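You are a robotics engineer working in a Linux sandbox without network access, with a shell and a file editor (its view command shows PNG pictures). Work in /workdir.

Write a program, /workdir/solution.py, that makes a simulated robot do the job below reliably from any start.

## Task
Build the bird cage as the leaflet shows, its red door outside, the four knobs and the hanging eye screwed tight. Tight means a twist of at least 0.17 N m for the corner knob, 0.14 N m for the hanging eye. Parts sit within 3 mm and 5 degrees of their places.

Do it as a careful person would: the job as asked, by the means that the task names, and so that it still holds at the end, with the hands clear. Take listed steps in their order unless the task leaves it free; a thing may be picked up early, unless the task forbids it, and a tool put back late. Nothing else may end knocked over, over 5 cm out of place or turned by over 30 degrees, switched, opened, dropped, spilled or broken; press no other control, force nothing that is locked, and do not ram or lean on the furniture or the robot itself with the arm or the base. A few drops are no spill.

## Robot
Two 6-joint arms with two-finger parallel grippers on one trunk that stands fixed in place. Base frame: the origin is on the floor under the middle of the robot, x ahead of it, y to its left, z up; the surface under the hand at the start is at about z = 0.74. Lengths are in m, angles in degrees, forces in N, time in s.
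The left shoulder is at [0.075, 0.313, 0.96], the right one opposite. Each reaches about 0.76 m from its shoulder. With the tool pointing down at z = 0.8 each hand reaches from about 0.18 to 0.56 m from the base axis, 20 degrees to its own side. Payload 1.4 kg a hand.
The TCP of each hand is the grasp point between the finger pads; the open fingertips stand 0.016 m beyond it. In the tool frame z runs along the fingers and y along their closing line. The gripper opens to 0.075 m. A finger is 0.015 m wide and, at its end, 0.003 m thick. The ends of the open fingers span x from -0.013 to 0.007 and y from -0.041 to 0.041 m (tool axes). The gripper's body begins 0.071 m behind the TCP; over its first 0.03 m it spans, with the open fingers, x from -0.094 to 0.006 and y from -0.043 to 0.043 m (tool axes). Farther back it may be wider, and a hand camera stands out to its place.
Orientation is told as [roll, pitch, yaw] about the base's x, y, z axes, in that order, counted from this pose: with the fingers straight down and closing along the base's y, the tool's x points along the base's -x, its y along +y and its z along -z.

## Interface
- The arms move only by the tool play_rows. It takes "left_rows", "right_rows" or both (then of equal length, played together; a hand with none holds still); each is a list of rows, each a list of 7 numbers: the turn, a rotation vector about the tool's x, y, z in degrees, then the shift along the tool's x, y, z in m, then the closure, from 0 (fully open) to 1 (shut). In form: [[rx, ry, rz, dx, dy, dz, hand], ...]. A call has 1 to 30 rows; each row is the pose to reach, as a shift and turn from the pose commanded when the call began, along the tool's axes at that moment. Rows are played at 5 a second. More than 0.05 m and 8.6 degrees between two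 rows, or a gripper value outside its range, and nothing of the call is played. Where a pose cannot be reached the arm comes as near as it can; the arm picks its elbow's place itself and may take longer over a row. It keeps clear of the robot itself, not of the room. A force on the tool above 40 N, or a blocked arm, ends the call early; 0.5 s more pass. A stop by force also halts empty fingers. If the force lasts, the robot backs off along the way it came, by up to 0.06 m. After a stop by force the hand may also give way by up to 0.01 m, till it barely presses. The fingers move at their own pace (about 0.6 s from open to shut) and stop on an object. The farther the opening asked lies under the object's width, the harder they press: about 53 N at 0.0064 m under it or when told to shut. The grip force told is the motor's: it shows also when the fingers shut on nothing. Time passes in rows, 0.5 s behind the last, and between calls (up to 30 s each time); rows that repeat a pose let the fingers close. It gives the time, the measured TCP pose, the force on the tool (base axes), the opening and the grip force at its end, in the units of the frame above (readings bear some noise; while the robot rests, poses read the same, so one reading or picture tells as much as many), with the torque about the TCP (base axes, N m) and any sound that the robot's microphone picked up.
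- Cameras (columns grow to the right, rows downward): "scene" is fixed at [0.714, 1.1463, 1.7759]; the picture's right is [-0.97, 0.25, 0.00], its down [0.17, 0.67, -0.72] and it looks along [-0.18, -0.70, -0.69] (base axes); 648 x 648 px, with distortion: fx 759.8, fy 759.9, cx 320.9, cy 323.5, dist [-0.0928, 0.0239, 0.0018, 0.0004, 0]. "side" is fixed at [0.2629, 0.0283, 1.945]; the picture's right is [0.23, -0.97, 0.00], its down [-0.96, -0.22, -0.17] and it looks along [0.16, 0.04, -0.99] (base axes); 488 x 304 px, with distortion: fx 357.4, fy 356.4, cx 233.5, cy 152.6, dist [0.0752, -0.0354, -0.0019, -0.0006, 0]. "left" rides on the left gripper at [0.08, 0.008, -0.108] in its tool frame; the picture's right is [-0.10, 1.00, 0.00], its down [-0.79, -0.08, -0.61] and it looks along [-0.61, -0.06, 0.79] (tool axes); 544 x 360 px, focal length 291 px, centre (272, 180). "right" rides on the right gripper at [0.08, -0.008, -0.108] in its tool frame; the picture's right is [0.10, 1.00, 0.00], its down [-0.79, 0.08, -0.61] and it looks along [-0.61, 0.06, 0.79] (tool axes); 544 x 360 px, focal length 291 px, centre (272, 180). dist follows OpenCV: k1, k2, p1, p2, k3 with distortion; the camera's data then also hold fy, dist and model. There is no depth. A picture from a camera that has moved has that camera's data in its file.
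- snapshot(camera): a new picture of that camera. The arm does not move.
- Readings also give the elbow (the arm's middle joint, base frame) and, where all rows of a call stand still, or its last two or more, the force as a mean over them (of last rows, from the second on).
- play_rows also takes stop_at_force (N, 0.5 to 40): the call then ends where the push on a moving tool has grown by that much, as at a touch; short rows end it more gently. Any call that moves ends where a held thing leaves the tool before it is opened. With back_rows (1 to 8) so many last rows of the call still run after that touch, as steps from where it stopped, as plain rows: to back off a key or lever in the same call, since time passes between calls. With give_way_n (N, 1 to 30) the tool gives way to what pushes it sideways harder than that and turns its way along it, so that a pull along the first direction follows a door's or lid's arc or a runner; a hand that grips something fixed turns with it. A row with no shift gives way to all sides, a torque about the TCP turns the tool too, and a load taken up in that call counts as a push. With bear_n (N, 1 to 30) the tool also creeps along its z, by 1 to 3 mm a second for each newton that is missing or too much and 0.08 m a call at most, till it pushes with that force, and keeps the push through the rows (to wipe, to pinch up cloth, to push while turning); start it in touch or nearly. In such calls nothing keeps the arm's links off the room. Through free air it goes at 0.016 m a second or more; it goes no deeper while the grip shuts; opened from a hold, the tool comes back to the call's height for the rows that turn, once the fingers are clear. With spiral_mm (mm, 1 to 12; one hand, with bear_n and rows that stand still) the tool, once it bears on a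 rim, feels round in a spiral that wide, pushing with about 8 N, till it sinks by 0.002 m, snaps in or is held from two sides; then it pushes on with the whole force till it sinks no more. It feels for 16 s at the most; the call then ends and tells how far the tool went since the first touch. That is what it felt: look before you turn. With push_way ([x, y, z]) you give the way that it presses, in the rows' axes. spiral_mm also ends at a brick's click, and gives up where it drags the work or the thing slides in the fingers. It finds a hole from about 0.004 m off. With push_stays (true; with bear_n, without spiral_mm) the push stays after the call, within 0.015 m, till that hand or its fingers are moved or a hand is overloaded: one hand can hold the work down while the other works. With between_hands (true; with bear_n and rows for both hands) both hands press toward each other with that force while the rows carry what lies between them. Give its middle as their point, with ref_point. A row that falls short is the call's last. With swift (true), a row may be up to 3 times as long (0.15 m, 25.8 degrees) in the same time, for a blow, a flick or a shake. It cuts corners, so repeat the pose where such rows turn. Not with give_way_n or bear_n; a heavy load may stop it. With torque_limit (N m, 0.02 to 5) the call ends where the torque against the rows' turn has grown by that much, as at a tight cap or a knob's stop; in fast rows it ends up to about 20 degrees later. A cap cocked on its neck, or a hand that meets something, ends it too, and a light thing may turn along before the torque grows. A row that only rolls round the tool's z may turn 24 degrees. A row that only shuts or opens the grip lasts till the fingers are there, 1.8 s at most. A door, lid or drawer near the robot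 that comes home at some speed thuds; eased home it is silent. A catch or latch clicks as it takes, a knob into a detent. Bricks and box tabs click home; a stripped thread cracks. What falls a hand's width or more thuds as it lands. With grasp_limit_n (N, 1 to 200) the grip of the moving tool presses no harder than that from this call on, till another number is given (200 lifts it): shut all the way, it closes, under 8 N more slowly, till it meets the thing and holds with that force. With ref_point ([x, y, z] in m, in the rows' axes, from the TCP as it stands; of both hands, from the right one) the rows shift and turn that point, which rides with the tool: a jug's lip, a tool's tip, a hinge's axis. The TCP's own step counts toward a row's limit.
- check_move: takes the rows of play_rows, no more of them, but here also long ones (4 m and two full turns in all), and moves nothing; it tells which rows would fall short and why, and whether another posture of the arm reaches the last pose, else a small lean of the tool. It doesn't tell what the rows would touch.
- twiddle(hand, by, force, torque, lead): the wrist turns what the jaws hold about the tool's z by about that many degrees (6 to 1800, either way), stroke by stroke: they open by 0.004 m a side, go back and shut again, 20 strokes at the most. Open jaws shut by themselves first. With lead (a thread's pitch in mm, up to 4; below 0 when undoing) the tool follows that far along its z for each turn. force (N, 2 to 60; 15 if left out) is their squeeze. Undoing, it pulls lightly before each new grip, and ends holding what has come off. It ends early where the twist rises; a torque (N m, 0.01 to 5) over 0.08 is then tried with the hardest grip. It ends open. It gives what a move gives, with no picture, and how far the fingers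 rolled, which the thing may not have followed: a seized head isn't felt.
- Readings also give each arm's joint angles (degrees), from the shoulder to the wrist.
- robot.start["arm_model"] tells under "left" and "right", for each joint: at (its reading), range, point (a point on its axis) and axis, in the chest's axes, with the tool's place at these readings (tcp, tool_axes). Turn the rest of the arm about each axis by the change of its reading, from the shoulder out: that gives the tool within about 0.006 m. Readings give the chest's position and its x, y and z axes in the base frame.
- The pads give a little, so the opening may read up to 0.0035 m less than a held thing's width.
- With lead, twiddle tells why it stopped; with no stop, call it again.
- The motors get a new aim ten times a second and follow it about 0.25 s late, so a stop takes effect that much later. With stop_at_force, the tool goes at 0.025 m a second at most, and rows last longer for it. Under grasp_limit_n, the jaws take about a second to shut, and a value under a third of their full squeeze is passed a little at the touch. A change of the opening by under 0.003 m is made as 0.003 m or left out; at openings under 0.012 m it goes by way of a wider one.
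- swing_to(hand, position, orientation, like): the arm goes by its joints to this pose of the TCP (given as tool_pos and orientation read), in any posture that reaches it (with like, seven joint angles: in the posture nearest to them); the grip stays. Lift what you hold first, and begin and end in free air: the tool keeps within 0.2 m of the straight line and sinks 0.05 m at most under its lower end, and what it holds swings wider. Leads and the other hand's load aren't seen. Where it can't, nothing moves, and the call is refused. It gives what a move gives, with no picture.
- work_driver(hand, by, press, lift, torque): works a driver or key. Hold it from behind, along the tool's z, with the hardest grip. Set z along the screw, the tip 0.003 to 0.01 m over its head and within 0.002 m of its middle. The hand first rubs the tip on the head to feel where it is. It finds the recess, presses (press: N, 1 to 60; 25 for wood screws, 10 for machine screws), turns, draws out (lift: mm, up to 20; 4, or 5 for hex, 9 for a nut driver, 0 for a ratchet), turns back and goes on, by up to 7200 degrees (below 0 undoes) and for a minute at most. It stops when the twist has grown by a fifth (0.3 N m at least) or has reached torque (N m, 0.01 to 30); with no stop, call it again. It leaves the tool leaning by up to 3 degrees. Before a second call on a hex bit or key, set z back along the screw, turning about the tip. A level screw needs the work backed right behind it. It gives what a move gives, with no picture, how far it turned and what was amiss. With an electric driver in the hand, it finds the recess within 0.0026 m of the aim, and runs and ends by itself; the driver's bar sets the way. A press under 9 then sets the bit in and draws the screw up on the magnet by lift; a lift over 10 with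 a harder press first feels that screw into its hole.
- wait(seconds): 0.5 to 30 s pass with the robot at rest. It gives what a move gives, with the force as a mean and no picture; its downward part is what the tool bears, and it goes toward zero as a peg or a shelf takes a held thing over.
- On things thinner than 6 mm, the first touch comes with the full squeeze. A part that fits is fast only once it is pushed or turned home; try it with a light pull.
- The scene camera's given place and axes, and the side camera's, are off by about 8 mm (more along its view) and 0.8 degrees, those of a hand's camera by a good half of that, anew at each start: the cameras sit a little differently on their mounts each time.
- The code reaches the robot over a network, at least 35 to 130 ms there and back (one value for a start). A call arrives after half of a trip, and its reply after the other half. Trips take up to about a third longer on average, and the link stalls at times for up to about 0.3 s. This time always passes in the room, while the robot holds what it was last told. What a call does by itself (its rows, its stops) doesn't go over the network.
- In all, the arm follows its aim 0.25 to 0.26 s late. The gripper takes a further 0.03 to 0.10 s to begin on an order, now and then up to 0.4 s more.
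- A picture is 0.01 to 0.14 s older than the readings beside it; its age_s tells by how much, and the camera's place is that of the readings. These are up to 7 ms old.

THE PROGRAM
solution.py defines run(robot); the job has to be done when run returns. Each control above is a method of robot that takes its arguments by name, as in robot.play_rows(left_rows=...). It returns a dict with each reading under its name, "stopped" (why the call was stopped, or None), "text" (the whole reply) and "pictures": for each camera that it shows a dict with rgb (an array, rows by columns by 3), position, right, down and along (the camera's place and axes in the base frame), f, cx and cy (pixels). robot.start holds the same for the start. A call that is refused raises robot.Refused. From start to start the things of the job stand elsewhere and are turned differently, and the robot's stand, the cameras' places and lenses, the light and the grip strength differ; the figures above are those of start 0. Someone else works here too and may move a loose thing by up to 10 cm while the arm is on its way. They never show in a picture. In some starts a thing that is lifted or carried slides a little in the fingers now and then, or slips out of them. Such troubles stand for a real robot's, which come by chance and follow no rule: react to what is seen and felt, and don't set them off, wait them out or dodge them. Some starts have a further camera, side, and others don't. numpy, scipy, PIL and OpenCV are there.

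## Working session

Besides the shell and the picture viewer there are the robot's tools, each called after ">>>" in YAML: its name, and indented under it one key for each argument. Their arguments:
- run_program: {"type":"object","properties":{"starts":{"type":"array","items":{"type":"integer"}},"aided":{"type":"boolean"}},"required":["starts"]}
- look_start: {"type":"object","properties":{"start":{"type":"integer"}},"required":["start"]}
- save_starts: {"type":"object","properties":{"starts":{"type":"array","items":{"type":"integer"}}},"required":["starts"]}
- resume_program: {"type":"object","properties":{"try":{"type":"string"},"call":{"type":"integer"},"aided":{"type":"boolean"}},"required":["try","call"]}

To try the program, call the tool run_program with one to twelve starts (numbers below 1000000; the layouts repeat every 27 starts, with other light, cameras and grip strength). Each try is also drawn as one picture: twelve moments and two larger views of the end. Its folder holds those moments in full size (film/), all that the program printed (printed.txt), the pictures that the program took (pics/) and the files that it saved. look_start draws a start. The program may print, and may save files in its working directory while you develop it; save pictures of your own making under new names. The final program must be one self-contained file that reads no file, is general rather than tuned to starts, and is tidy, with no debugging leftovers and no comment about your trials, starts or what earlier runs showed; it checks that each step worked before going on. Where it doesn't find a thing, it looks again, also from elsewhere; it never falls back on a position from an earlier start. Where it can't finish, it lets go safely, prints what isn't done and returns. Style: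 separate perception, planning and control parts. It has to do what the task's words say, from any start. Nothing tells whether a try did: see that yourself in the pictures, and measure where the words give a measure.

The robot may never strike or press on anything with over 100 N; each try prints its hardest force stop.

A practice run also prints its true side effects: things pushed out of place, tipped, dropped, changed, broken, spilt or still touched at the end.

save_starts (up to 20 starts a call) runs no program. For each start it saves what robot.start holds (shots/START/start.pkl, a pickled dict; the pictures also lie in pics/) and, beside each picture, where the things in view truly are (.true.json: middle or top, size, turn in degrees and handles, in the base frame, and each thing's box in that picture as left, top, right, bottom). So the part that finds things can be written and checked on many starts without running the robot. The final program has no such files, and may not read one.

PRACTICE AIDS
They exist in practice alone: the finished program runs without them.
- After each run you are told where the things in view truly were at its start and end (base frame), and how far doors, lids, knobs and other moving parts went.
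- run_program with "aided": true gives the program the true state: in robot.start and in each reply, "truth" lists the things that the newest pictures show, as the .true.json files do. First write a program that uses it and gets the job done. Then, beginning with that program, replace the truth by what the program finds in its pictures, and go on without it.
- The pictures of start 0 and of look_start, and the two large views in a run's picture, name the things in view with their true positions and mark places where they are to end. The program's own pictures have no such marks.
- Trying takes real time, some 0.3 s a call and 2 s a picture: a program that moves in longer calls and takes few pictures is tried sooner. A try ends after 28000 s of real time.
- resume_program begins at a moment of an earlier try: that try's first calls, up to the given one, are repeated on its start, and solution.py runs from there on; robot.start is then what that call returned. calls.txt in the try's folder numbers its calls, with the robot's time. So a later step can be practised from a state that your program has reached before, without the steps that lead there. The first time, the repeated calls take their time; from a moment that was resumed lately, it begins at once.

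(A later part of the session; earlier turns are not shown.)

>>> run_program:
  starts: [78,79,69,56,74,85,65,71,80,68,88,54]
  aided: true

```text
start 78: the program ran to its end; ended at 1392 s after 617 calls; force stops 0; side effects: none; picture: runs/040_start78/film.png
truly, at the start (base frame, m): cage base middle [0.565, 0.146, 0.838], turned -24.0 degrees; cage floor insert middle [0.395, -0.135, 0.753], turned -90.0 degrees; short cage panel middle [0.45, 0.38, 0.823], turned -90.0 degrees; short cage panel middle [0.51, 0.38, 0.823], turned -90.0 degrees; doorway cage panel middle [0.565, 0.38, 0.823], turned -90.0 degrees; long cage panel middle [0.63, 0.38, 0.823], turned -90.0 degrees; cage door middle [0.743, 0.381, 0.745], turned -159.0 degrees; corner post middle [0.38, 0.465, 0.828], turned -90.0 degrees; corner post middle [0.38, 0.408, 0.828], turned -90.0 degrees; corner post middle [0.38, 0.351, 0.828], turned -90.0 degrees; corner post middle [0.38, 0.294, 0.828], turned -90.0 degrees; perch middle [0.43, 0.528, 0.787], turned -90.0 degrees; seed cup middle [0.403, -0.274, 0.755], turned 130.0 degrees; perch middle [0.51, 0.528, 0.787], turned -90.0 degrees; seed cup middle [0.525, -0.418, 0.755], turned 98.0 degrees; cage roof middle [0.594, -0.162, 0.771], turned 174.0 degrees
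truly, at the end (base frame, m): cage base middle [0.4, 0.005, 0.838], turned -109.0 degrees; cage floor insert middle [0.4, 0.004, 0.768], turned -109.0 degrees; short cage panel middle [0.433, 0.099, 0.838], turned 161.0 degrees; short cage panel middle [0.367, -0.091, 0.838], turned 161.0 degrees; doorway cage panel middle [0.33, 0.028, 0.838], turned -109.0 degrees; long cage panel middle [0.466, -0.019, 0.838], turned -109.0 degrees; cage door middle [0.695, 0.358, 0.754], turned -163.0 degrees; corner post middle [0.367, 0.122, 0.835], turned -110.0 degrees; corner post middle [0.301, -0.067, 0.835], turned 156.0 degrees; corner post middle [0.499, 0.076, 0.835], turned 159.0 degrees; corner post middle [0.434, -0.113, 0.835], turned 161.0 degrees; perch middle [0.411, -0.029, 0.798], turned 160.0 degrees; seed cup middle [0.352, -0.042, 0.774], turned -110.0 degrees; perch middle [0.388, 0.038, 0.798], turned 162.0 degrees; seed cup middle [0.449, 0.051, 0.774], turned 128.0 degrees; cage roof middle [0.594, -0.162, 0.771], turned 174.0 degrees
Stopped because there is no way to bring the door to its place. Not in place or not tight: door, roof, knob 2, knob 4, knob 1, knob 3, eye.

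start 79: the program ran to its end; ended at 3639 s after 1495 calls; force stops 0; side effects: none; picture: runs/040_start79/film.png
truly, at the start (base frame, m): cage base middle [0.513, 0.109, 0.838], turned -93.0 degrees; cage floor insert middle [0.393, -0.143, 0.753], turned -91.0 degrees; short cage panel middle [0.45, 0.38, 0.823], turned -90.0 degrees; short cage panel middle [0.51, 0.38, 0.823], turned -90.0 degrees; doorway cage panel middle [0.565, 0.38, 0.823], turned -90.0 degrees; long cage panel middle [0.63, 0.38, 0.823], turned -90.0 degrees; cage door middle [0.742, 0.382, 0.745], turned -179.0 degrees; corner post middle [0.38, 0.465, 0.828], turned -90.0 degrees; corner post middle [0.38, 0.408, 0.828], turned -90.0 degrees; corner post middle [0.38, 0.351, 0.828], turned -90.0 degrees; corner post middle [0.38, 0.294, 0.828], turned -90.0 degrees; perch middle [0.43, 0.528, 0.787], turned -90.0 degrees; seed cup middle [0.416, -0.387, 0.755], turned -148.0 degrees; perch middle [0.51, 0.528, 0.787], turned -90.0 degrees; seed cup middle [0.588, -0.295, 0.755], turned 14.0 degrees; cage roof middle [0.609, -0.134, 0.771], turned -171.0 degrees
truly, at the end (base frame, m): cage base middle [0.402, -0.017, 0.838], turned -113.0 degrees; cage floor insert middle [0.402, -0.016, 0.768], turned -113.0 degrees; short cage panel middle [0.442, 0.075, 0.838], turned 157.0 degrees; short cage panel middle [0.364, -0.11, 0.838], turned 157.0 degrees; doorway cage panel middle [0.334, 0.012, 0.838], turned -113.0 degrees; long cage panel middle [0.468, -0.045, 0.838], turned -113.0 degrees; corner post middle [0.377, 0.102, 0.835], turned -113.0 degrees; corner post middle [0.299, -0.082, 0.835], turned 155.0 degrees; corner post middle [0.507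, 0.048, 0.835], turned 156.0 degrees; corner post middle [0.428, -0.136, 0.835], turned 157.0 degrees; perch middle [0.411, -0.05, 0.798], turned 157.0 degrees; seed cup middle [0.454, 0.028, 0.774], turned -128.0 degrees; perch middle [0.393, 0.018, 0.798], turned 157.0 degrees; seed cup middle [0.35, -0.058, 0.774], turned 123.0 degrees; cage roof middle [0.403, -0.018, 0.946], turned -113.0 degrees; corner knob middle [0.506, 0.048, 0.938], turned -145.0 degrees
The cage is built; its knobs and its eye are tight.

start 69: the program ran to its end; ended at 1534 s after 660 calls; force stops 0; side effects: none; picture: runs/040_start69/film.png
truly, at the start (base frame, m): cage base middle [0.523, 0.156, 0.838], turned 13.0 degrees; cage floor insert middle [0.378, -0.158, 0.753], turned 5.0 degrees; short cage panel middle [0.45, 0.43, 0.823], turned -90.0 degrees; short cage panel middle [0.51, 0.43, 0.823], turned -90.0 degrees; doorway cage panel middle [0.565, 0.43, 0.823], turned -90.0 degrees; long cage panel middle [0.63, 0.43, 0.823], turned -90.0 degrees; cage door middle [0.737, 0.459, 0.745], turned 150.0 degrees; corner post middle [0.38, 0.515, 0.828], turned -90.0 degrees; corner post middle [0.38, 0.458, 0.828], turned -90.0 degrees; corner post middle [0.38, 0.401, 0.828], turned -90.0 degrees; corner post middle [0.38, 0.344, 0.828], turned -90.0 degrees; perch middle [0.43, 0.578, 0.787], turned -90.0 degrees; seed cup middle [0.383, -0.278, 0.755], turned -125.0 degrees; perch middle [0.51, 0.578, 0.787], turned -90.0 degrees; seed cup middle [0.361, -0.025, 0.755], turned -81.0 degrees; cage roof middle [0.644, -0.182, 0.771], turned 21.0 degrees
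truly, at the end (base frame, m): cage base middle [0.392, -0.005, 0.838], turned 70.0 degrees; cage floor insert middle [0.391, -0.005, 0.768], turned 70.0 degrees; short cage panel middle [0.425, 0.089, 0.838], turned 160.0 degrees; short cage panel middle [0.358, -0.1, 0.838], turned 160.0 degrees; doorway cage panel middle [0.322, 0.021, 0.838], turned -110.0 degrees; long cage panel middle [0.458, -0.029, 0.838], turned -109.0 degrees; cage door middle [0.712, 0.442, 0.754], turned 161.0 degrees; corner post middle [0.36, 0.113, 0.835], turned -110.0 degrees; corner post middle [0.292, -0.076, 0.835], turned 161.0 degrees; corner post middle [0.491, 0.066, 0.835], turned 159.0 degrees; corner post middle [0.424, -0.123, 0.835], turned 162.0 degrees; perch middle [0.402, -0.039, 0.798], turned 161.0 degrees; seed cup middle [0.441, 0.042, 0.774], turned -107.0 degrees; perch middle [0.38, 0.029, 0.798], turned 161.0 degrees; seed cup middle [0.342, -0.05, 0.774], turned -99.0 degrees; cage roof middle [0.644, -0.182, 0.771], turned 21.0 degrees
Stopped because there is no way to bring the door to its place. Not in place or not tight: door, roof, knob 4, knob 1, knob 2, knob 3, eye.

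start 56: the program ran to its end; ended at 3175 s after 1171 calls; force stops 0; side effects: none; picture: runs/040_start56/film.png
truly, at the start (base frame, m): cage base middle [0.596, -0.046, 0.838], turned -179.0 degrees; cage floor insert middle [0.388, -0.271, 0.753], turned 90.0 degrees; short cage panel middle [0.45, 0.28, 0.823], turned -90.0 degrees; short cage panel middle [0.51, 0.28, 0.823], turned -90.0 degrees; doorway cage panel middle [0.565, 0.28, 0.823], turned -90.0 degrees; long cage panel middle [0.63, 0.28, 0.823], turned -90.0 degrees; cage door middle [0.401, 0.512, 0.745], turned 113.0 degrees; corner post middle [0.38, 0.365, 0.828], turned -90.0 degrees; corner post middle [0.38, 0.308, 0.828], turned -90.0 degrees; corner post middle [0.38, 0.251, 0.828], turned -90.0 degrees; corner post middle [0.38, 0.194, 0.828], turned -90.0 degrees; perch middle [0.43, 0.428, 0.787], turned -90.0 degrees; seed cup middle [0.45, -0.472, 0.755], turned -49.0 degrees; perch middle [0.51, 0.428, 0.787], turned -90.0 degrees; seed cup middle [0.52, -0.51, 0.755], turned 6.0 degrees; cage roof middle [0.599, -0.291, 0.771], turned -81.0 degrees
truly, at the end (base frame, m): cage base middle [0.393, -0.008, 0.838], turned -111.0 degrees; cage floor insert middle [0.393, -0.009, 0.768], turned 69.0 degrees; short cage panel middle [0.429, 0.085, 0.838], turned -21.0 degrees; short cage panel middle [0.357, -0.101, 0.838], turned 159.0 degrees; doorway cage panel middle [0.322, 0.018, 0.838], turned -111.0 degrees; long cage panel middle [0.458, -0.034, 0.838], turned -111.0 degrees; cage door middle [0.312, 0.022, 0.808], turned -111.0 degrees; corner post middle [0.364, 0.11, 0.835], turned -111.0 degrees; corner post middle [0.291, -0.077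, 0.835], turned -109.0 degrees; corner post middle [0.495, 0.06, 0.835], turned -114.0 degrees; corner post middle [0.423, -0.127, 0.835], turned -111.0 degrees; perch middle [0.404, -0.043, 0.798], turned 159.0 degrees; seed cup middle [0.444, 0.036, 0.774], turned -27.0 degrees; perch middle [0.383, 0.025, 0.798], turned -21.0 degrees; seed cup middle [0.343, -0.053, 0.774], turned 164.0 degrees; cage roof middle [0.393, -0.009, 0.946], turned -111.0 degrees
The cage is built; its knobs and its eye are tight.

start 74: the program ran to its end; ended at 3615 s after 1360 calls; force stops 0; side effects: none; picture: runs/040_start74/film.png
truly, at the start (base frame, m): cage base middle [0.47, 0.065, 0.838], turned -90.0 degrees; cage floor insert middle [0.318, -0.207, 0.753], turned -87.0 degrees; short cage panel middle [0.4, 0.33, 0.823], turned -90.0 degrees; short cage panel middle [0.46, 0.33, 0.823], turned -90.0 degrees; doorway cage panel middle [0.515, 0.33, 0.823], turned -90.0 degrees; long cage panel middle [0.58, 0.33, 0.823], turned -90.0 degrees; cage door middle [0.488, 0.579, 0.745], turned -169.0 degrees; corner post middle [0.33, 0.415, 0.828], turned -90.0 degrees; corner post middle [0.33, 0.358, 0.828], turned -90.0 degrees; corner post middle [0.33, 0.301, 0.828], turned -90.0 degrees; corner post middle [0.33, 0.244, 0.828], turned -90.0 degrees; perch middle [0.38, 0.478, 0.787], turned -90.0 degrees; seed cup middle [0.298, 0.005, 0.755], turned 37.0 degrees; perch middle [0.46, 0.478, 0.787], turned -90.0 degrees; seed cup middle [0.623, -0.427, 0.755], turned -36.0 degrees; cage roof middle [0.558, -0.169, 0.771], turned -176.0 degrees
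truly, at the end (base frame, m): cage base middle [0.392, 0.012, 0.838], turned -109.0 degrees; cage floor insert middle [0.391, 0.012, 0.768], turned -109.0 degrees; short cage panel middle [0.424, 0.106, 0.838], turned 161.0 degrees; short cage panel middle [0.359, -0.083, 0.838], turned 161.0 degrees; doorway cage panel middle [0.321, 0.036, 0.838], turned -109.0 degrees; long cage panel middle [0.458, -0.011, 0.838], turned -109.0 degrees; cage door middle [0.311, 0.039, 0.808], turned -109.0 degrees; corner post middle [0.358, 0.129, 0.835], turned -109.0 degrees; corner post middle [0.293, -0.06, 0.835], turned -109.0 degrees; corner post middle [0.491, 0.084, 0.835], turned 159.0 degrees; corner post middle [0.426, -0.106, 0.835], turned -109.0 degrees; perch middle [0.403, -0.021, 0.798], turned 162.0 degrees; perch middle [0.379, 0.046, 0.798], turned 161.0 degrees; seed cup middle [0.44, 0.06, 0.774], turned -9.0 degrees; cage roof middle [0.392, 0.012, 0.946], turned -109.0 degrees; corner knob middle [0.358, 0.13, 0.938], turned 81.0 degrees
The cage is built; its knobs and its eye are tight.

start 85: the program ran to its end; ended at 1617 s after 713 calls; force stops 0; side effects: none; picture: runs/040_start85/film.png
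truly, at the start (base frame, m): cage base middle [0.569, 0.089, 0.838], turned -178.0 degrees; cage floor insert middle [0.31, -0.167, 0.753], turned -90.0 degrees; short cage panel middle [0.4, 0.33, 0.823], turned -90.0 degrees; short cage panel middle [0.46, 0.33, 0.823], turned -90.0 degrees; doorway cage panel middle [0.515, 0.33, 0.823], turned -90.0 degrees; long cage panel middle [0.58, 0.33, 0.823], turned -90.0 degrees; cage door middle [0.704, 0.353, 0.745], turned 49.0 degrees; corner post middle [0.33, 0.415, 0.828], turned -90.0 degrees; corner post middle [0.33, 0.358, 0.828], turned -90.0 degrees; corner post middle [0.33, 0.301, 0.828], turned -90.0 degrees; corner post middle [0.33, 0.244, 0.828], turned -90.0 degrees; perch middle [0.38, 0.478, 0.787], turned -90.0 degrees; seed cup middle [0.308, -0.313, 0.755], turned 147.0 degrees; perch middle [0.46, 0.478, 0.787], turned -90.0 degrees; seed cup middle [0.542, -0.408, 0.755], turned 128.0 degrees; cage roof middle [0.555, -0.183, 0.771], turned 179.0 degrees
truly, at the end (base frame, m): cage base middle [0.408, -0.014, 0.838], turned -104.0 degrees; cage floor insert middle [0.374, -0.003, 0.776], turned 94.0 degrees; short cage panel middle [0.4, 0.33, 0.823], turned -90.0 degrees; short cage panel middle [0.46, 0.33, 0.823], turned -90.0 degrees; doorway cage panel middle [0.515, 0.33, 0.823], turned -90.0 degrees; long cage panel middle [0.58, 0.33, 0.823], turned -90.0 degrees; cage door middle [0.704, 0.353, 0.745], turned 49.0 degrees; corner post middle [0.33, 0.415, 0.828], turned -90.0 degrees; corner post middle [0.33, 0.358, 0.828], turned -90.0 degrees; corner post middle [0.33, 0.301, 0.828], turned -90.0 degrees; corner post middle [0.33, 0.244, 0.828], turned -90.0 degrees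; perch middle [0.38, 0.478, 0.787], turned -90.0 degrees; seed cup middle [0.362, -0.253, 0.755], turned 151.0 degrees; perch middle [0.46, 0.478, 0.787], turned -90.0 degrees; seed cup middle [0.453, 0.035, 0.77], turned -150.0 degrees; cage roof middle [0.558, -0.213, 0.771], turned -147.0 degrees
Stopped because the left arm was stopped: it would meet the robot. Not in place or not tight: cup 2, perch 1, perch 2, post 1, post 2, post 3, post 4, short 1, short 2, long, doorway, door, roof, knob 3, knob 4, knob 2, knob 1, eye.

start 65: the program ran to its end; ended at 3041 s after 1124 calls; force stops 0; side effects: none; picture: runs/040_start65/film.png
truly, at the start (base frame, m): cage base middle [0.56, 0.093, 0.838], turned -92.0 degrees; cage floor insert middle [0.428, -0.178, 0.753], turned -95.0 degrees; short cage panel middle [0.5, 0.38, 0.823], turned -90.0 degrees; short cage panel middle [0.56, 0.38, 0.823], turned -90.0 degrees; doorway cage panel middle [0.615, 0.38, 0.823], turned -90.0 degrees; long cage panel middle [0.68, 0.38, 0.823], turned -90.0 degrees; cage door middle [0.427, 0.61, 0.745], turned -150.0 degrees; corner post middle [0.43, 0.465, 0.828], turned -90.0 degrees; corner post middle [0.43, 0.408, 0.828], turned -90.0 degrees; corner post middle [0.43, 0.351, 0.828], turned -90.0 degrees; corner post middle [0.43, 0.294, 0.828], turned -90.0 degrees; perch middle [0.48, 0.528, 0.787], turned -90.0 degrees; seed cup middle [0.367, -0.366, 0.755], turned -41.0 degrees; perch middle [0.56, 0.528, 0.787], turned -90.0 degrees; seed cup middle [0.57, -0.387, 0.755], turned 84.0 degrees; cage roof middle [0.614, -0.178, 0.771], turned -90.0 degrees
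truly, at the end (base frame, m): cage base middle [0.415, 0.0, 0.838], turned -109.0 degrees; cage floor insert middle [0.414, -0.001, 0.768], turned -109.0 degrees; short cage panel middle [0.448, 0.094, 0.838], turned 162.0 degrees; short cage panel middle [0.384, -0.095, 0.839], turned 161.0 degrees; doorway cage panel middle [0.344, 0.023, 0.838], turned -109.0 degrees; long cage panel middle [0.482, -0.024, 0.838], turned -109.0 degrees; cage door middle [0.333, 0.027, 0.808], turned -109.0 degrees; corner post middle [0.381, 0.117, 0.835], turned -109.0 degrees; corner post middle [0.316, -0.072, 0.835], turned 164.0 degrees; corner post middle [0.514, 0.072, 0.835], turned 158.0 degrees; corner post middle [0.449, -0.118, 0.835], turned 161.0 degrees; perch middle [0.426, -0.034, 0.798], turned 161.0 degrees; seed cup middle [0.463, 0.046, 0.774], turned 34.0 degrees; perch middle [0.402, 0.033, 0.798], turned 161.0 degrees; seed cup middle [0.365, -0.047, 0.774], turned -159.0 degrees; cage roof middle [0.415, -0.001, 0.946], turned -109.0 degrees
Stopped because there is no way to bring the knob 1 to its place. Not in place or not tight: knob 1, eye.

start 71: the program ran to its end; ended at 3112 s after 1153 calls; force stops 0; side effects: none; picture: runs/040_start71/film.png
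truly, at the start (base frame, m): cage base middle [0.506, 0.02, 0.838], turned -97.0 degrees; cage floor insert middle [0.403, -0.224, 0.753], turned -85.0 degrees; short cage panel middle [0.45, 0.28, 0.823], turned -90.0 degrees; short cage panel middle [0.51, 0.28, 0.823], turned -90.0 degrees; doorway cage panel middle [0.565, 0.28, 0.823], turned -90.0 degrees; long cage panel middle [0.63, 0.28, 0.823], turned -90.0 degrees; cage door middle [0.336, 0.381, 0.748], turned -98.0 degrees; corner post middle [0.38, 0.365, 0.828], turned -90.0 degrees; corner post middle [0.38, 0.308, 0.828], turned -90.0 degrees; corner post middle [0.38, 0.251, 0.828], turned -90.0 degrees; corner post middle [0.38, 0.194, 0.828], turned -90.0 degrees; perch middle [0.43, 0.428, 0.787], turned -90.0 degrees; seed cup middle [0.615, -0.497, 0.755], turned -2.0 degrees; perch middle [0.51, 0.428, 0.787], turned -90.0 degrees; seed cup middle [0.357, -0.477, 0.755], turned 154.0 degrees; cage roof middle [0.59, -0.281, 0.771], turned -98.0 degrees
truly, at the end (base frame, m): cage base middle [0.395, -0.002, 0.838], turned -109.0 degrees; cage floor insert middle [0.395, -0.002, 0.768], turned -109.0 degrees; short cage panel middle [0.427, 0.093, 0.838], turned -19.0 degrees; short cage panel middle [0.363, -0.096, 0.838], turned -19.0 degrees; doorway cage panel middle [0.323, 0.023, 0.838], turned -109.0 degrees; long cage panel middle [0.461, -0.024, 0.838], turned -109.0 degrees; cage door middle [0.313, 0.026, 0.808], turned -109.0 degrees; corner post middle [0.361, 0.116, 0.835], turned -109.0 degrees; corner post middle [0.296, -0.074, 0.835], turned -106.0 degrees; corner post middle [0.493, 0.07, 0.835], turned -109.0 degrees; corner post middle [0.428, -0.119, 0.835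], turned -109.0 degrees; perch middle [0.407, -0.036, 0.798], turned 161.0 degrees; seed cup middle [0.444, 0.045, 0.774], turned 73.0 degrees; perch middle [0.383, 0.031, 0.798], turned 161.0 degrees; seed cup middle [0.346, -0.048, 0.774], turned -43.0 degrees; cage roof middle [0.394, -0.001, 0.946], turned -109.0 degrees
The cage is built; its knobs and its eye are tight.

start 80: the program ran to its end; ended at 3452 s after 1330 calls; force stops 0; side effects: none; picture: runs/040_start80/film.png
truly, at the start (base frame, m): cage base middle [0.627, 0.119, 0.838], turned 104.0 degrees; cage floor insert middle [0.437, -0.167, 0.753], turned -86.0 degrees; short cage panel middle [0.45, 0.38, 0.823], turned -90.0 degrees; short cage panel middle [0.51, 0.38, 0.823], turned -90.0 degrees; doorway cage panel middle [0.565, 0.38, 0.823], turned -90.0 degrees; long cage panel middle [0.63, 0.38, 0.823], turned -90.0 degrees; cage door middle [0.598, 0.644, 0.745], turned 21.0 degrees; corner post middle [0.38, 0.465, 0.828], turned -90.0 degrees; corner post middle [0.38, 0.408, 0.828], turned -90.0 degrees; corner post middle [0.38, 0.351, 0.828], turned -90.0 degrees; corner post middle [0.38, 0.294, 0.828], turned -90.0 degrees; perch middle [0.43, 0.528, 0.787], turned -90.0 degrees; seed cup middle [0.589, -0.401, 0.755], turned -37.0 degrees; perch middle [0.51, 0.528, 0.787], turned -90.0 degrees; seed cup middle [0.342, -0.04, 0.755], turned 167.0 degrees; cage roof middle [0.623, -0.169, 0.771], turned 81.0 degrees
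truly, at the end (base frame, m): cage base middle [0.398, -0.004, 0.838], turned 66.0 degrees; cage floor insert middle [0.398, -0.004, 0.768], turned -114.0 degrees; short cage panel middle [0.439, 0.088, 0.838], turned 156.0 degrees; short cage panel middle [0.357, -0.095, 0.838], turned 156.0 degrees; doorway cage panel middle [0.33, 0.027, 0.838], turned -115.0 degrees; long cage panel middle [0.461, -0.033, 0.838], turned -114.0 degrees; cage door middle [0.319, 0.032, 0.808], turned -115.0 degrees; corner post middle [0.376, 0.116, 0.835], turned -114.0 degrees; corner post middle [0.293, -0.066, 0.835], turned 158.0 degrees; corner post middle [0.503, 0.059, 0.835], turned 154.0 degrees; corner post middle [0.421, -0.124, 0.835], turned 157.0 degrees; perch middle [0.406, -0.039, 0.798], turned 155.0 degrees; seed cup middle [0.45, 0.039, 0.774], turned -28.0 degrees; perch middle [0.389, 0.03, 0.798], turned 156.0 degrees; seed cup middle [0.345, -0.046, 0.774], turned -37.0 degrees; cage roof middle [0.398, -0.003, 0.946], turned 66.0 degrees
The cage is built; its knobs and its eye are tight.

start 68: the program ran to its end; ended at 2912 s after 1066 calls; force stops 0; side effects: none; picture: runs/040_start68/film.png
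truly, at the start (base frame, m): cage base middle [0.481, 0.085, 0.838], turned -93.0 degrees; cage floor insert middle [0.313, -0.249, 0.753], turned 82.0 degrees; short cage panel middle [0.4, 0.33, 0.823], turned -90.0 degrees; short cage panel middle [0.46, 0.33, 0.823], turned -90.0 degrees; doorway cage panel middle [0.515, 0.33, 0.823], turned -90.0 degrees; long cage panel middle [0.58, 0.33, 0.823], turned -90.0 degrees; cage door middle [0.71, 0.305, 0.745], turned -162.0 degrees; corner post middle [0.33, 0.415, 0.828], turned -90.0 degrees; corner post middle [0.33, 0.358, 0.828], turned -90.0 degrees; corner post middle [0.33, 0.301, 0.828], turned -90.0 degrees; corner post middle [0.33, 0.244, 0.828], turned -90.0 degrees; perch middle [0.38, 0.478, 0.787], turned -90.0 degrees; seed cup middle [0.474, -0.427, 0.755], turned 35.0 degrees; perch middle [0.46, 0.478, 0.787], turned -90.0 degrees; seed cup middle [0.277, -0.427, 0.755], turned 137.0 degrees; cage roof middle [0.551, -0.21, 0.771], turned 121.0 degrees
truly, at the end (base frame, m): cage base middle [0.393, 0.018, 0.838], turned -111.0 degrees; cage floor insert middle [0.393, 0.018, 0.768], turned 69.0 degrees; short cage panel middle [0.428, 0.111, 0.838], turned 160.0 degrees; short cage panel middle [0.358, -0.077, 0.838], turned 159.0 degrees; doorway cage panel middle [0.323, 0.044, 0.838], turned -111.0 degrees; long cage panel middle [0.459, -0.008, 0.838], turned -110.0 degrees; cage door middle [0.715, 0.259, 0.754], turned -154.0 degrees; corner post middle [0.363, 0.136, 0.835], turned -111.0 degrees; corner post middle [0.292, -0.052, 0.835], turned -111.0 degrees; corner post middle [0.494, 0.087, 0.835], turned 159.0 degrees; corner post middle [0.424, -0.101, 0.835], turned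 -110.0 degrees; perch middle [0.403, -0.016, 0.798], turned 159.0 degrees; seed cup middle [0.443, 0.063, 0.774], turned 97.0 degrees; perch middle [0.382, 0.052, 0.798], turned 160.0 degrees; seed cup middle [0.343, -0.028, 0.774], turned 66.0 degrees; cage roof middle [0.551, -0.21, 0.771], turned 121.0 degrees
Stopped because the door is not to be seen. Not in place or not tight: door, roof, knob 1, knob 4, knob 3, knob 2, eye.

start 88: the program ran to its end; ended at 3206 s after 1161 calls; force stops 0; side effects: none; picture: runs/040_start88/film.png
truly, at the start (base frame, m): cage base middle [0.47, 0.065, 0.838], turned -90.0 degrees; cage floor insert middle [0.381, -0.195, 0.753], turned 110.0 degrees; short cage panel middle [0.4, 0.33, 0.823], turned -90.0 degrees; short cage panel middle [0.46, 0.33, 0.823], turned -90.0 degrees; doorway cage panel middle [0.515, 0.33, 0.823], turned -90.0 degrees; long cage panel middle [0.58, 0.33, 0.823], turned -90.0 degrees; cage door middle [0.68, 0.376, 0.745], turned 36.0 degrees; corner post middle [0.33, 0.415, 0.828], turned -90.0 degrees; corner post middle [0.33, 0.358, 0.828], turned -90.0 degrees; corner post middle [0.33, 0.301, 0.828], turned -90.0 degrees; corner post middle [0.33, 0.244, 0.828], turned -90.0 degrees; perch middle [0.38, 0.478, 0.787], turned -90.0 degrees; seed cup middle [0.355, -0.438, 0.755], turned -119.0 degrees; perch middle [0.46, 0.478, 0.787], turned -90.0 degrees; seed cup middle [0.459, -0.464, 0.755], turned -176.0 degrees; cage roof middle [0.593, -0.214, 0.771], turned 100.0 degrees
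truly, at the end (base frame, m): cage base middle [0.389, -0.002, 0.838], turned -112.0 degrees; cage floor insert middle [0.389, -0.001, 0.768], turned -112.0 degrees; short cage panel middle [0.426, 0.09, 0.838], turned 158.0 degrees; short cage panel middle [0.352, -0.095, 0.838], turned 158.0 degrees; doorway cage panel middle [0.32, 0.026, 0.838], turned -112.0 degrees; long cage panel middle [0.455, -0.029, 0.838], turned -112.0 degrees; cage door middle [0.31, 0.031, 0.808], turned -112.0 degrees; corner post middle [0.362, 0.117, 0.835], turned -112.0 degrees; corner post middle [0.287, -0.069, 0.835], turned -113.0 degrees; corner post middle [0.492, 0.065, 0.835], turned 158.0 degrees; corner post middle [0.417, -0.121, 0.835], turned -111.0 degrees; perch middle [0.399, -0.036, 0.798], turned 158.0 degrees; seed cup middle [0.44, 0.043, 0.774], turned -59.0 degrees; perch middle [0.379, 0.032, 0.798], turned 158.0 degrees; seed cup middle [0.338, -0.046, 0.774], turned -66.0 degrees; cage roof middle [0.389, -0.001, 0.946], turned 68.0 degrees
The cage is built; its knobs and its eye are tight.

start 54: the program ran to its end; ended at 2699 s after 976 calls; force stops 0; side effects: cg front on the floor; picture: runs/040_start54/film.png
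truly, at the start (base frame, m): cage base middle [0.56, 0.186, 0.838], turned 28.0 degrees; cage floor insert middle [0.395, -0.085, 0.753], turned -90.0 degrees; short cage panel middle [0.45, 0.43, 0.823], turned -90.0 degrees; short cage panel middle [0.51, 0.43, 0.823], turned -90.0 degrees; doorway cage panel middle [0.565, 0.43, 0.823], turned -90.0 degrees; long cage panel middle [0.63, 0.43, 0.823], turned -90.0 degrees; cage door middle [0.57, 0.566, 0.753], turned 143.0 degrees; corner post middle [0.38, 0.515, 0.828], turned -90.0 degrees; corner post middle [0.38, 0.458, 0.828], turned -90.0 degrees; corner post middle [0.38, 0.401, 0.828], turned -90.0 degrees; corner post middle [0.38, 0.344, 0.828], turned -90.0 degrees; perch middle [0.43, 0.578, 0.787], turned -90.0 degrees; seed cup middle [0.476, -0.306, 0.755], turned 52.0 degrees; perch middle [0.51, 0.578, 0.787], turned -90.0 degrees; seed cup middle [0.376, -0.309, 0.755], turned 93.0 degrees; cage roof middle [0.565, -0.113, 0.771], turned -87.0 degrees
truly, at the end (base frame, m): cage base middle [0.399, 0.019, 0.838], turned 71.0 degrees; cage floor insert middle [0.398, 0.019, 0.768], turned 71.0 degrees; short cage panel middle [0.433, 0.114, 0.838], turned 161.0 degrees; short cage panel middle [0.366, -0.076, 0.838], turned 160.0 degrees; doorway cage panel middle [0.277, 0.121, 0.028], turned 168.0 degrees; long cage panel middle [0.465, -0.005, 0.838], turned -109.0 degrees; cage door middle [0.57, 0.569, 0.753], turned 143.0 degrees; corner post middle [0.366, 0.137, 0.835], turned -104.0 degrees; corner post middle [0.299, -0.052, 0.835], turned 162.0 degrees; corner post middle [0.499, 0.09, 0.835], turned 157.0 degrees; corner post middle [0.432, -0.099, 0.835], turned 162.0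 degrees; perch middle [0.409, -0.015, 0.798], turned 161.0 degrees; seed cup middle [0.447, 0.065, 0.774], turned 76.0 degrees; perch middle [0.386, 0.053, 0.798], turned -124.0 degrees; seed cup middle [0.348, -0.027, 0.774], turned -147.0 degrees; cage roof middle [0.628, -0.215, 0.771], turned 177.0 degrees
Stopped because there is no way to bring the doorway to its place. Not in place or not tight: doorway, door, roof, knob 2, knob 1, knob 3, knob 4, eye.
```

```bash
cd /workdir/dev; cat L S; for s in 78 69 68; do echo "== $s"; grep -v "^    see" ../runs/040_start$s/log.txt | awk '/CHECKPOINT doorway/{n++} n>=2' | cut -c1-150 | head -60; done
```

```text
#!/bin/bash
# log of a run without the see lines
d=$(ls -d /workdir/runs/${1}* | tail -1); grep -v '^    see' $d/log.txt | cut -c1-${2:-200}
#!/bin/bash
# short summary of runs
for d in /workdir/runs/${1}*; do echo "== $(basename $d)"; grep -E 'CHECKPOINT [^o]|TROUBLE|STOPPED|REFUSED|NOTE|DONE|Error|^cage\.|found' $d/log.txt | sed -E 's/CHECKPOINT //; s/TROUBLE/!!/' | sed -E "s/ [0-9]+s [0-9]+r( [0-9]+c [0-9]+M [0-9]+m)?//; s/the //g" | cut -c1-${2:-90} | tr '\n' ';' | cut -c1-${3:-3000}; echo; done
== 78
[593] CHECKPOINT doorway 1321s 1174r 135c 341M 232m
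[593] route door inf NONE
[593] TROUBLE there is no way to bring the door to its place
[596] route door 18 NONE
[596] route door inf NONE
[596] route door inf NONE
[596] TROUBLE there is no way to set the door aside
[596] route door 18.3 l[0,-10,33]p44>table
[604] MOVED door [695. 358. 754.] -163.0 90 from estimate 50
[608]    retry 1 door 0.17 0.25
[608]    score door 5.4 [694. 351. 744.] 69
[608]    retry 1 door 0.17 0.26
[608] TROUBLE the door is not where it was
[617]    score door 11.1 [691. 348. 752.] 90
[617] found door [691.4  347.87 752.05] [685.46 352.18 743.91] 90
[617] route door inf NONE
[617] TROUBLE there is no way to bring the door to its place
[617] route door 18 NONE
[617] route door inf NONE
[617] route door inf NONE
[617] TROUBLE there is no way to set the door aside
[617] route door inf NONE
[617] TROUBLE there is no way to bring the door to its place
[617] route door inf NONE
[617] TROUBLE there is no way to bring the door to its place
[617] route door 18 NONE
[617] route door inf NONE
[617] route door inf NONE
[617] TROUBLE there is no way to set the door aside
[617] route door inf NONE
[617] TROUBLE there is no way to bring the door to its place
[617] route door inf NONE
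[617] TROUBLE there is no way to bring the door to its place
[617] route door 18 NONE
[617] route door inf NONE
[617] route door inf NONE
[617] TROUBLE there is no way to set the door aside
[617] route door inf NONE
[617] TROUBLE there is no way to bring the door to its place
[617] route door inf NONE
[617] TROUBLE there is no way to bring the door to its place
[617] route door 18 NONE
[617] route door inf NONE
[617] route door inf NONE
[617] TROUBLE there is no way to set the door aside
[617] route door inf NONE
[617] TROUBLE there is no way to bring the door to its place
[617] route door inf NONE
[617] TROUBLE there is no way to bring the door to its place
[617] route door 18 NONE
[617] route door inf NONE
[617] route door inf NONE
[617] TROUBLE there is no way to set the door aside
[617] route door inf NONE
[617] TROUBLE there is no way to bring the door to its place
[617] route door inf NONE
[617] TROUBLE there is no way to bring the door to its place
[617] END
== 69
[562] CHECKPOINT doorway 1244s 1359r 215c 416M 242m
[562] route door inf NONE
[562] TROUBLE there is no way to bring the door to its place
[566] route door 18 NONE
[566] route door inf NONE
[566] route door inf NONE
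[566] TROUBLE there is no way to set the door aside
[566] route door 21.2 l[0,-10,33]p51>table
[574] MOVED door [718. 444. 745.] 142.0 69 from estimate 26
[578]    retry 1 door 0.11 0.54
[578] raked [-35.36 -35.36  -0.  ] [-23.4 -12.7 1.4 | -1.1 -0.3 -8.9]
[578] CHECKPOINT door 1286s 1375r 217c 416M 243m
[578] route door inf NONE
[578] TROUBLE there is no way to bring the door to its place
[580] route door 18 NONE
[580] route door inf NONE
[580] route door inf NONE
[580] TROUBLE there is no way to set the door aside
[580] route door 20.7 l[0,-10,33]p47>table
[590]    retry 1 door 0.03 0.29
[590]    score door 5.4 [720. 440. 744.] 69
[590]    retry 1 door 0.29 0.49
[590] raked [-15.31 -36.96  -0.  ] [0.8 -6.6 -0.0 | 0.3 0.9 0.2]
[590] CHECKPOINT door 1318s 1388r 220c 416M 243m
[590] route door inf NONE
[590] TROUBLE there is no way to bring the door to its place
[591] route door 18 NONE
[591] route door inf NONE
[591] route door inf NONE
[591] TROUBLE there is no way to set the door aside
[591] route door 23.2 l[0,-10,33]p52>table
[598] MOVED door [715. 455. 754.] 151.0 90 from estimate 18
[601]    retry 1 door 0.03 0.1
[601]    retry 1 door 0.03 0
[601] TROUBLE the door is not where it was
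[612]    score door 15.8 [719. 462. 744.] 69
[612] found door [719.18 462.47 744.49] [708.75 468.13 744.77] 69
[612] route door inf NONE
[612] TROUBLE there is no way to bring the door to its place
[612] route door 18 NONE
[612] route door inf NONE
[612] route door inf NONE
[612] TROUBLE there is no way to set the door aside
[612] route door 21.8 l[0,-10,33]p49>table
[615]    retry 1 door 0.07 0.26
[615]    score door 3.5 [716. 455. 752.] 90
[615]    retry 1 door 0.26 0.3
[617]    poor False 4 0.25
[619]    poor True 4 0.26
[619]    retry 4 leaflet 1.02 1.53
[619]    retry 1 door 0.15 0.13
[619]    score door 2.8 [716. 447. 752.] 90
[619]    retry 1 door 0.15 0.17
[619] TROUBLE the door is not where it was
[634]    score door 8.5 [713. 458. 744.] 69
[634] found door [712.9  458.22 744.49] [726.37 451.68 745.38] 69
[634] route door inf NONE
[634] TROUBLE there is no way to bring the door to its place
[634] route door 18 NONE
[634] route door inf NONE
== 68
[557] CHECKPOINT doorway 1256s 1308r 204c 377M 264m
[557] route door inf NONE
[557] TROUBLE there is no way to bring the door to its place
[560] route door 18 NONE
[560] route door 8.3 l[0,-2,51]p45>table
[567] MOVED door [714. 293. 751.] 172.0 83 from estimate 17
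[567] at [-0.5 0.3 -1.0 | -0.2 -0.1 -0.0] -23.6
[568] MOVED door [713. 290. 745.] 173.0 69 from estimate 18
[568] TROUBLE the left hand missed the door
[581]    score door 27.2 [712. 292. 744.] 69
[581] found door [711.7  291.8  744.49] [708.82 307.42 744.5 ] 69
[581] route door inf NONE
[581] TROUBLE there is no way to bring the door to its place
[581] route door 18 NONE
[581] route door 11.1 l[-4,-3,58]p54>table
[588] MOVED door [714. 259. 753.] -154.0 89 from estimate 35
[588] at [-1.3 -0.8 -0.4 | 0.0 -0.2 -0.1] -53.9
[589] TROUBLE the left hand missed the door
[680] TROUBLE the door is not to be seen
[774] TROUBLE the door is not to be seen
[802]    poor False 6 0.31
[804]    poor True 6 0.3
[804]    retry 6 leaflet 1.78 1.78
[871] TROUBLE the door is not to be seen
[966] TROUBLE the door is not to be seen
[1053]    poor False 11 0.26
[1055]    poor True 11 0.26
[1055]    retry 11 leaflet 2.91 3.0
[1066] TROUBLE the door is not to be seen
[1066] END
```

```bash
cd /workdir/dev; cat ov.py; ls ../runs/040_start78/ov | tail -12 | tr '\n' ' '; ls ../runs/040_start68/ov | awk -F_ '$1>=560 && $1<=610' | tr '\n' ' '; ls ../runs/040_start78/pics | tail -3; python ov.py 040_start78 s1 c3 601 603 608 611 613 615
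```

```text
import sys,glob,cv2,numpy as np
# usage: ov.py run n1 n2 ... [cCOLS] [sSCALE]
run=glob.glob(f'/workdir/runs/{sys.argv[1]}*')[0]; cols=2; sc=1; ims=[]
for a in sys.argv[2:]:
    if a[0]=='c': cols=int(a[1:]); continue
    if a[0]=='s': sc=float(a[1:]); continue
    crop=None
    if ':' in a: a,c=a.split(':'); crop=[int(v) for v in c.split(',')]
    raw=a[0]=='r'; a=a.lstrip('r')
    for f in sorted(glob.glob(f'{run}/ov/{int(a):04d}_*'+('.png' if raw else '.jpg'))):
        im=cv2.imread(f)
        if raw: im=(255*(im/255.)**.6).astype("uint8")
        if crop: im=im[crop[1]:crop[3],crop[0]:crop[2]]
        elif im.shape[0]==360: im=im[:290]
        im=cv2.resize(im,None,fx=sc,fy=sc,interpolation=cv2.INTER_CUBIC); cv2.putText(im,f.split('/')[-1][:-4],(3,12),0,.45,(0,0,255),1); ims.append(im)
h=max(i.shape[0] for i in ims); w=max(i.shape[1] for i in ims); cols=min(cols,len(ims)); rows=-(-len(ims)//cols)
o=np.zeros((rows*h,cols*w,3),'uint8')
for k,i in enumerate(ims): o[k//cols*h:k//cols*h+i.shape[0],k%cols*w:k%cols*w+i.shape[1]]=i
cv2.imwrite('/workdir/tmp/a.png',o)
0588_left.jpg 0589_right.jpg 0592_left.jpg 0593_left.jpg 0593_right.jpg 0600_left.jpg 0602_left.jpg 0608_left.jpg 0612_left.jpg 0614_left.jpg 0616_scene.jpg 0617_side.jpg 0563_left.jpg 0565_left.jpg 0573_left.jpg 0575_left.jpg 0577_left.jpg 0580_scene.jpg 0581_side.jpg 0584_left.jpg 0586_left.jpg 0593_left.jpg 0596_left.jpg 0599_left.jpg 0601_scene.jpg 0602_side.jpg 0605_left.jpg 0607_left.jpg 0609_left.jpg 669_scene.png
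670_side.json
670_side.png
```

View /workdir/tmp/a.png

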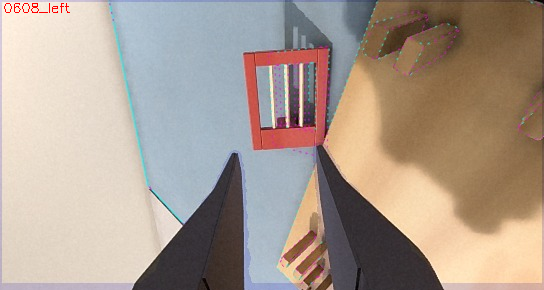

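```bash
cd /workdir/dev; grep -A14 -E "^#(567|568|588) " ../runs/040_start68/trace.txt | grep -E "^#|left_opening|left_tool_pos|left_orient|left_grip|left_contact" | cut -c1-120; python ov.py 040_start68 s1.5 c3 563:120,20,460,250 565:120,20,460,250 573 584:120,20,460,250 586:120,20,460,250 593 
```

```text
#567 play_rows {'grasp_limit_n': 30, 'left_rows': 3}
left_tool_pos: [0.7126, 0.3189, 0.7716]
left_orientation: [-10.2, -44.1, -1.3]
left_contact_force: [1.0, 0.1, 0.4]
left_opening: 0.0156
left_grip_force: 26.7
#568 play_rows {'grasp_limit_n': 200, 'left_rows': 2}
left_tool_pos: [0.7074, 0.3173, 0.7646]
left_orientation: [-10.3, -43.0, -1.3]
left_contact_force: [-0.4, 0.0, 1.5]
left_opening: 0.0574
left_grip_force: 0.0
#588 play_rows {'grasp_limit_n': 30, 'left_rows': 3}
left_tool_pos: [0.7175, 0.3094, 0.7599]
left_orientation: [-12.5, -51.2, 56.7]
left_contact_force: [-3.4, -0.3, 1.3]
left_opening: 0.0
left_grip_force: 2.2
```

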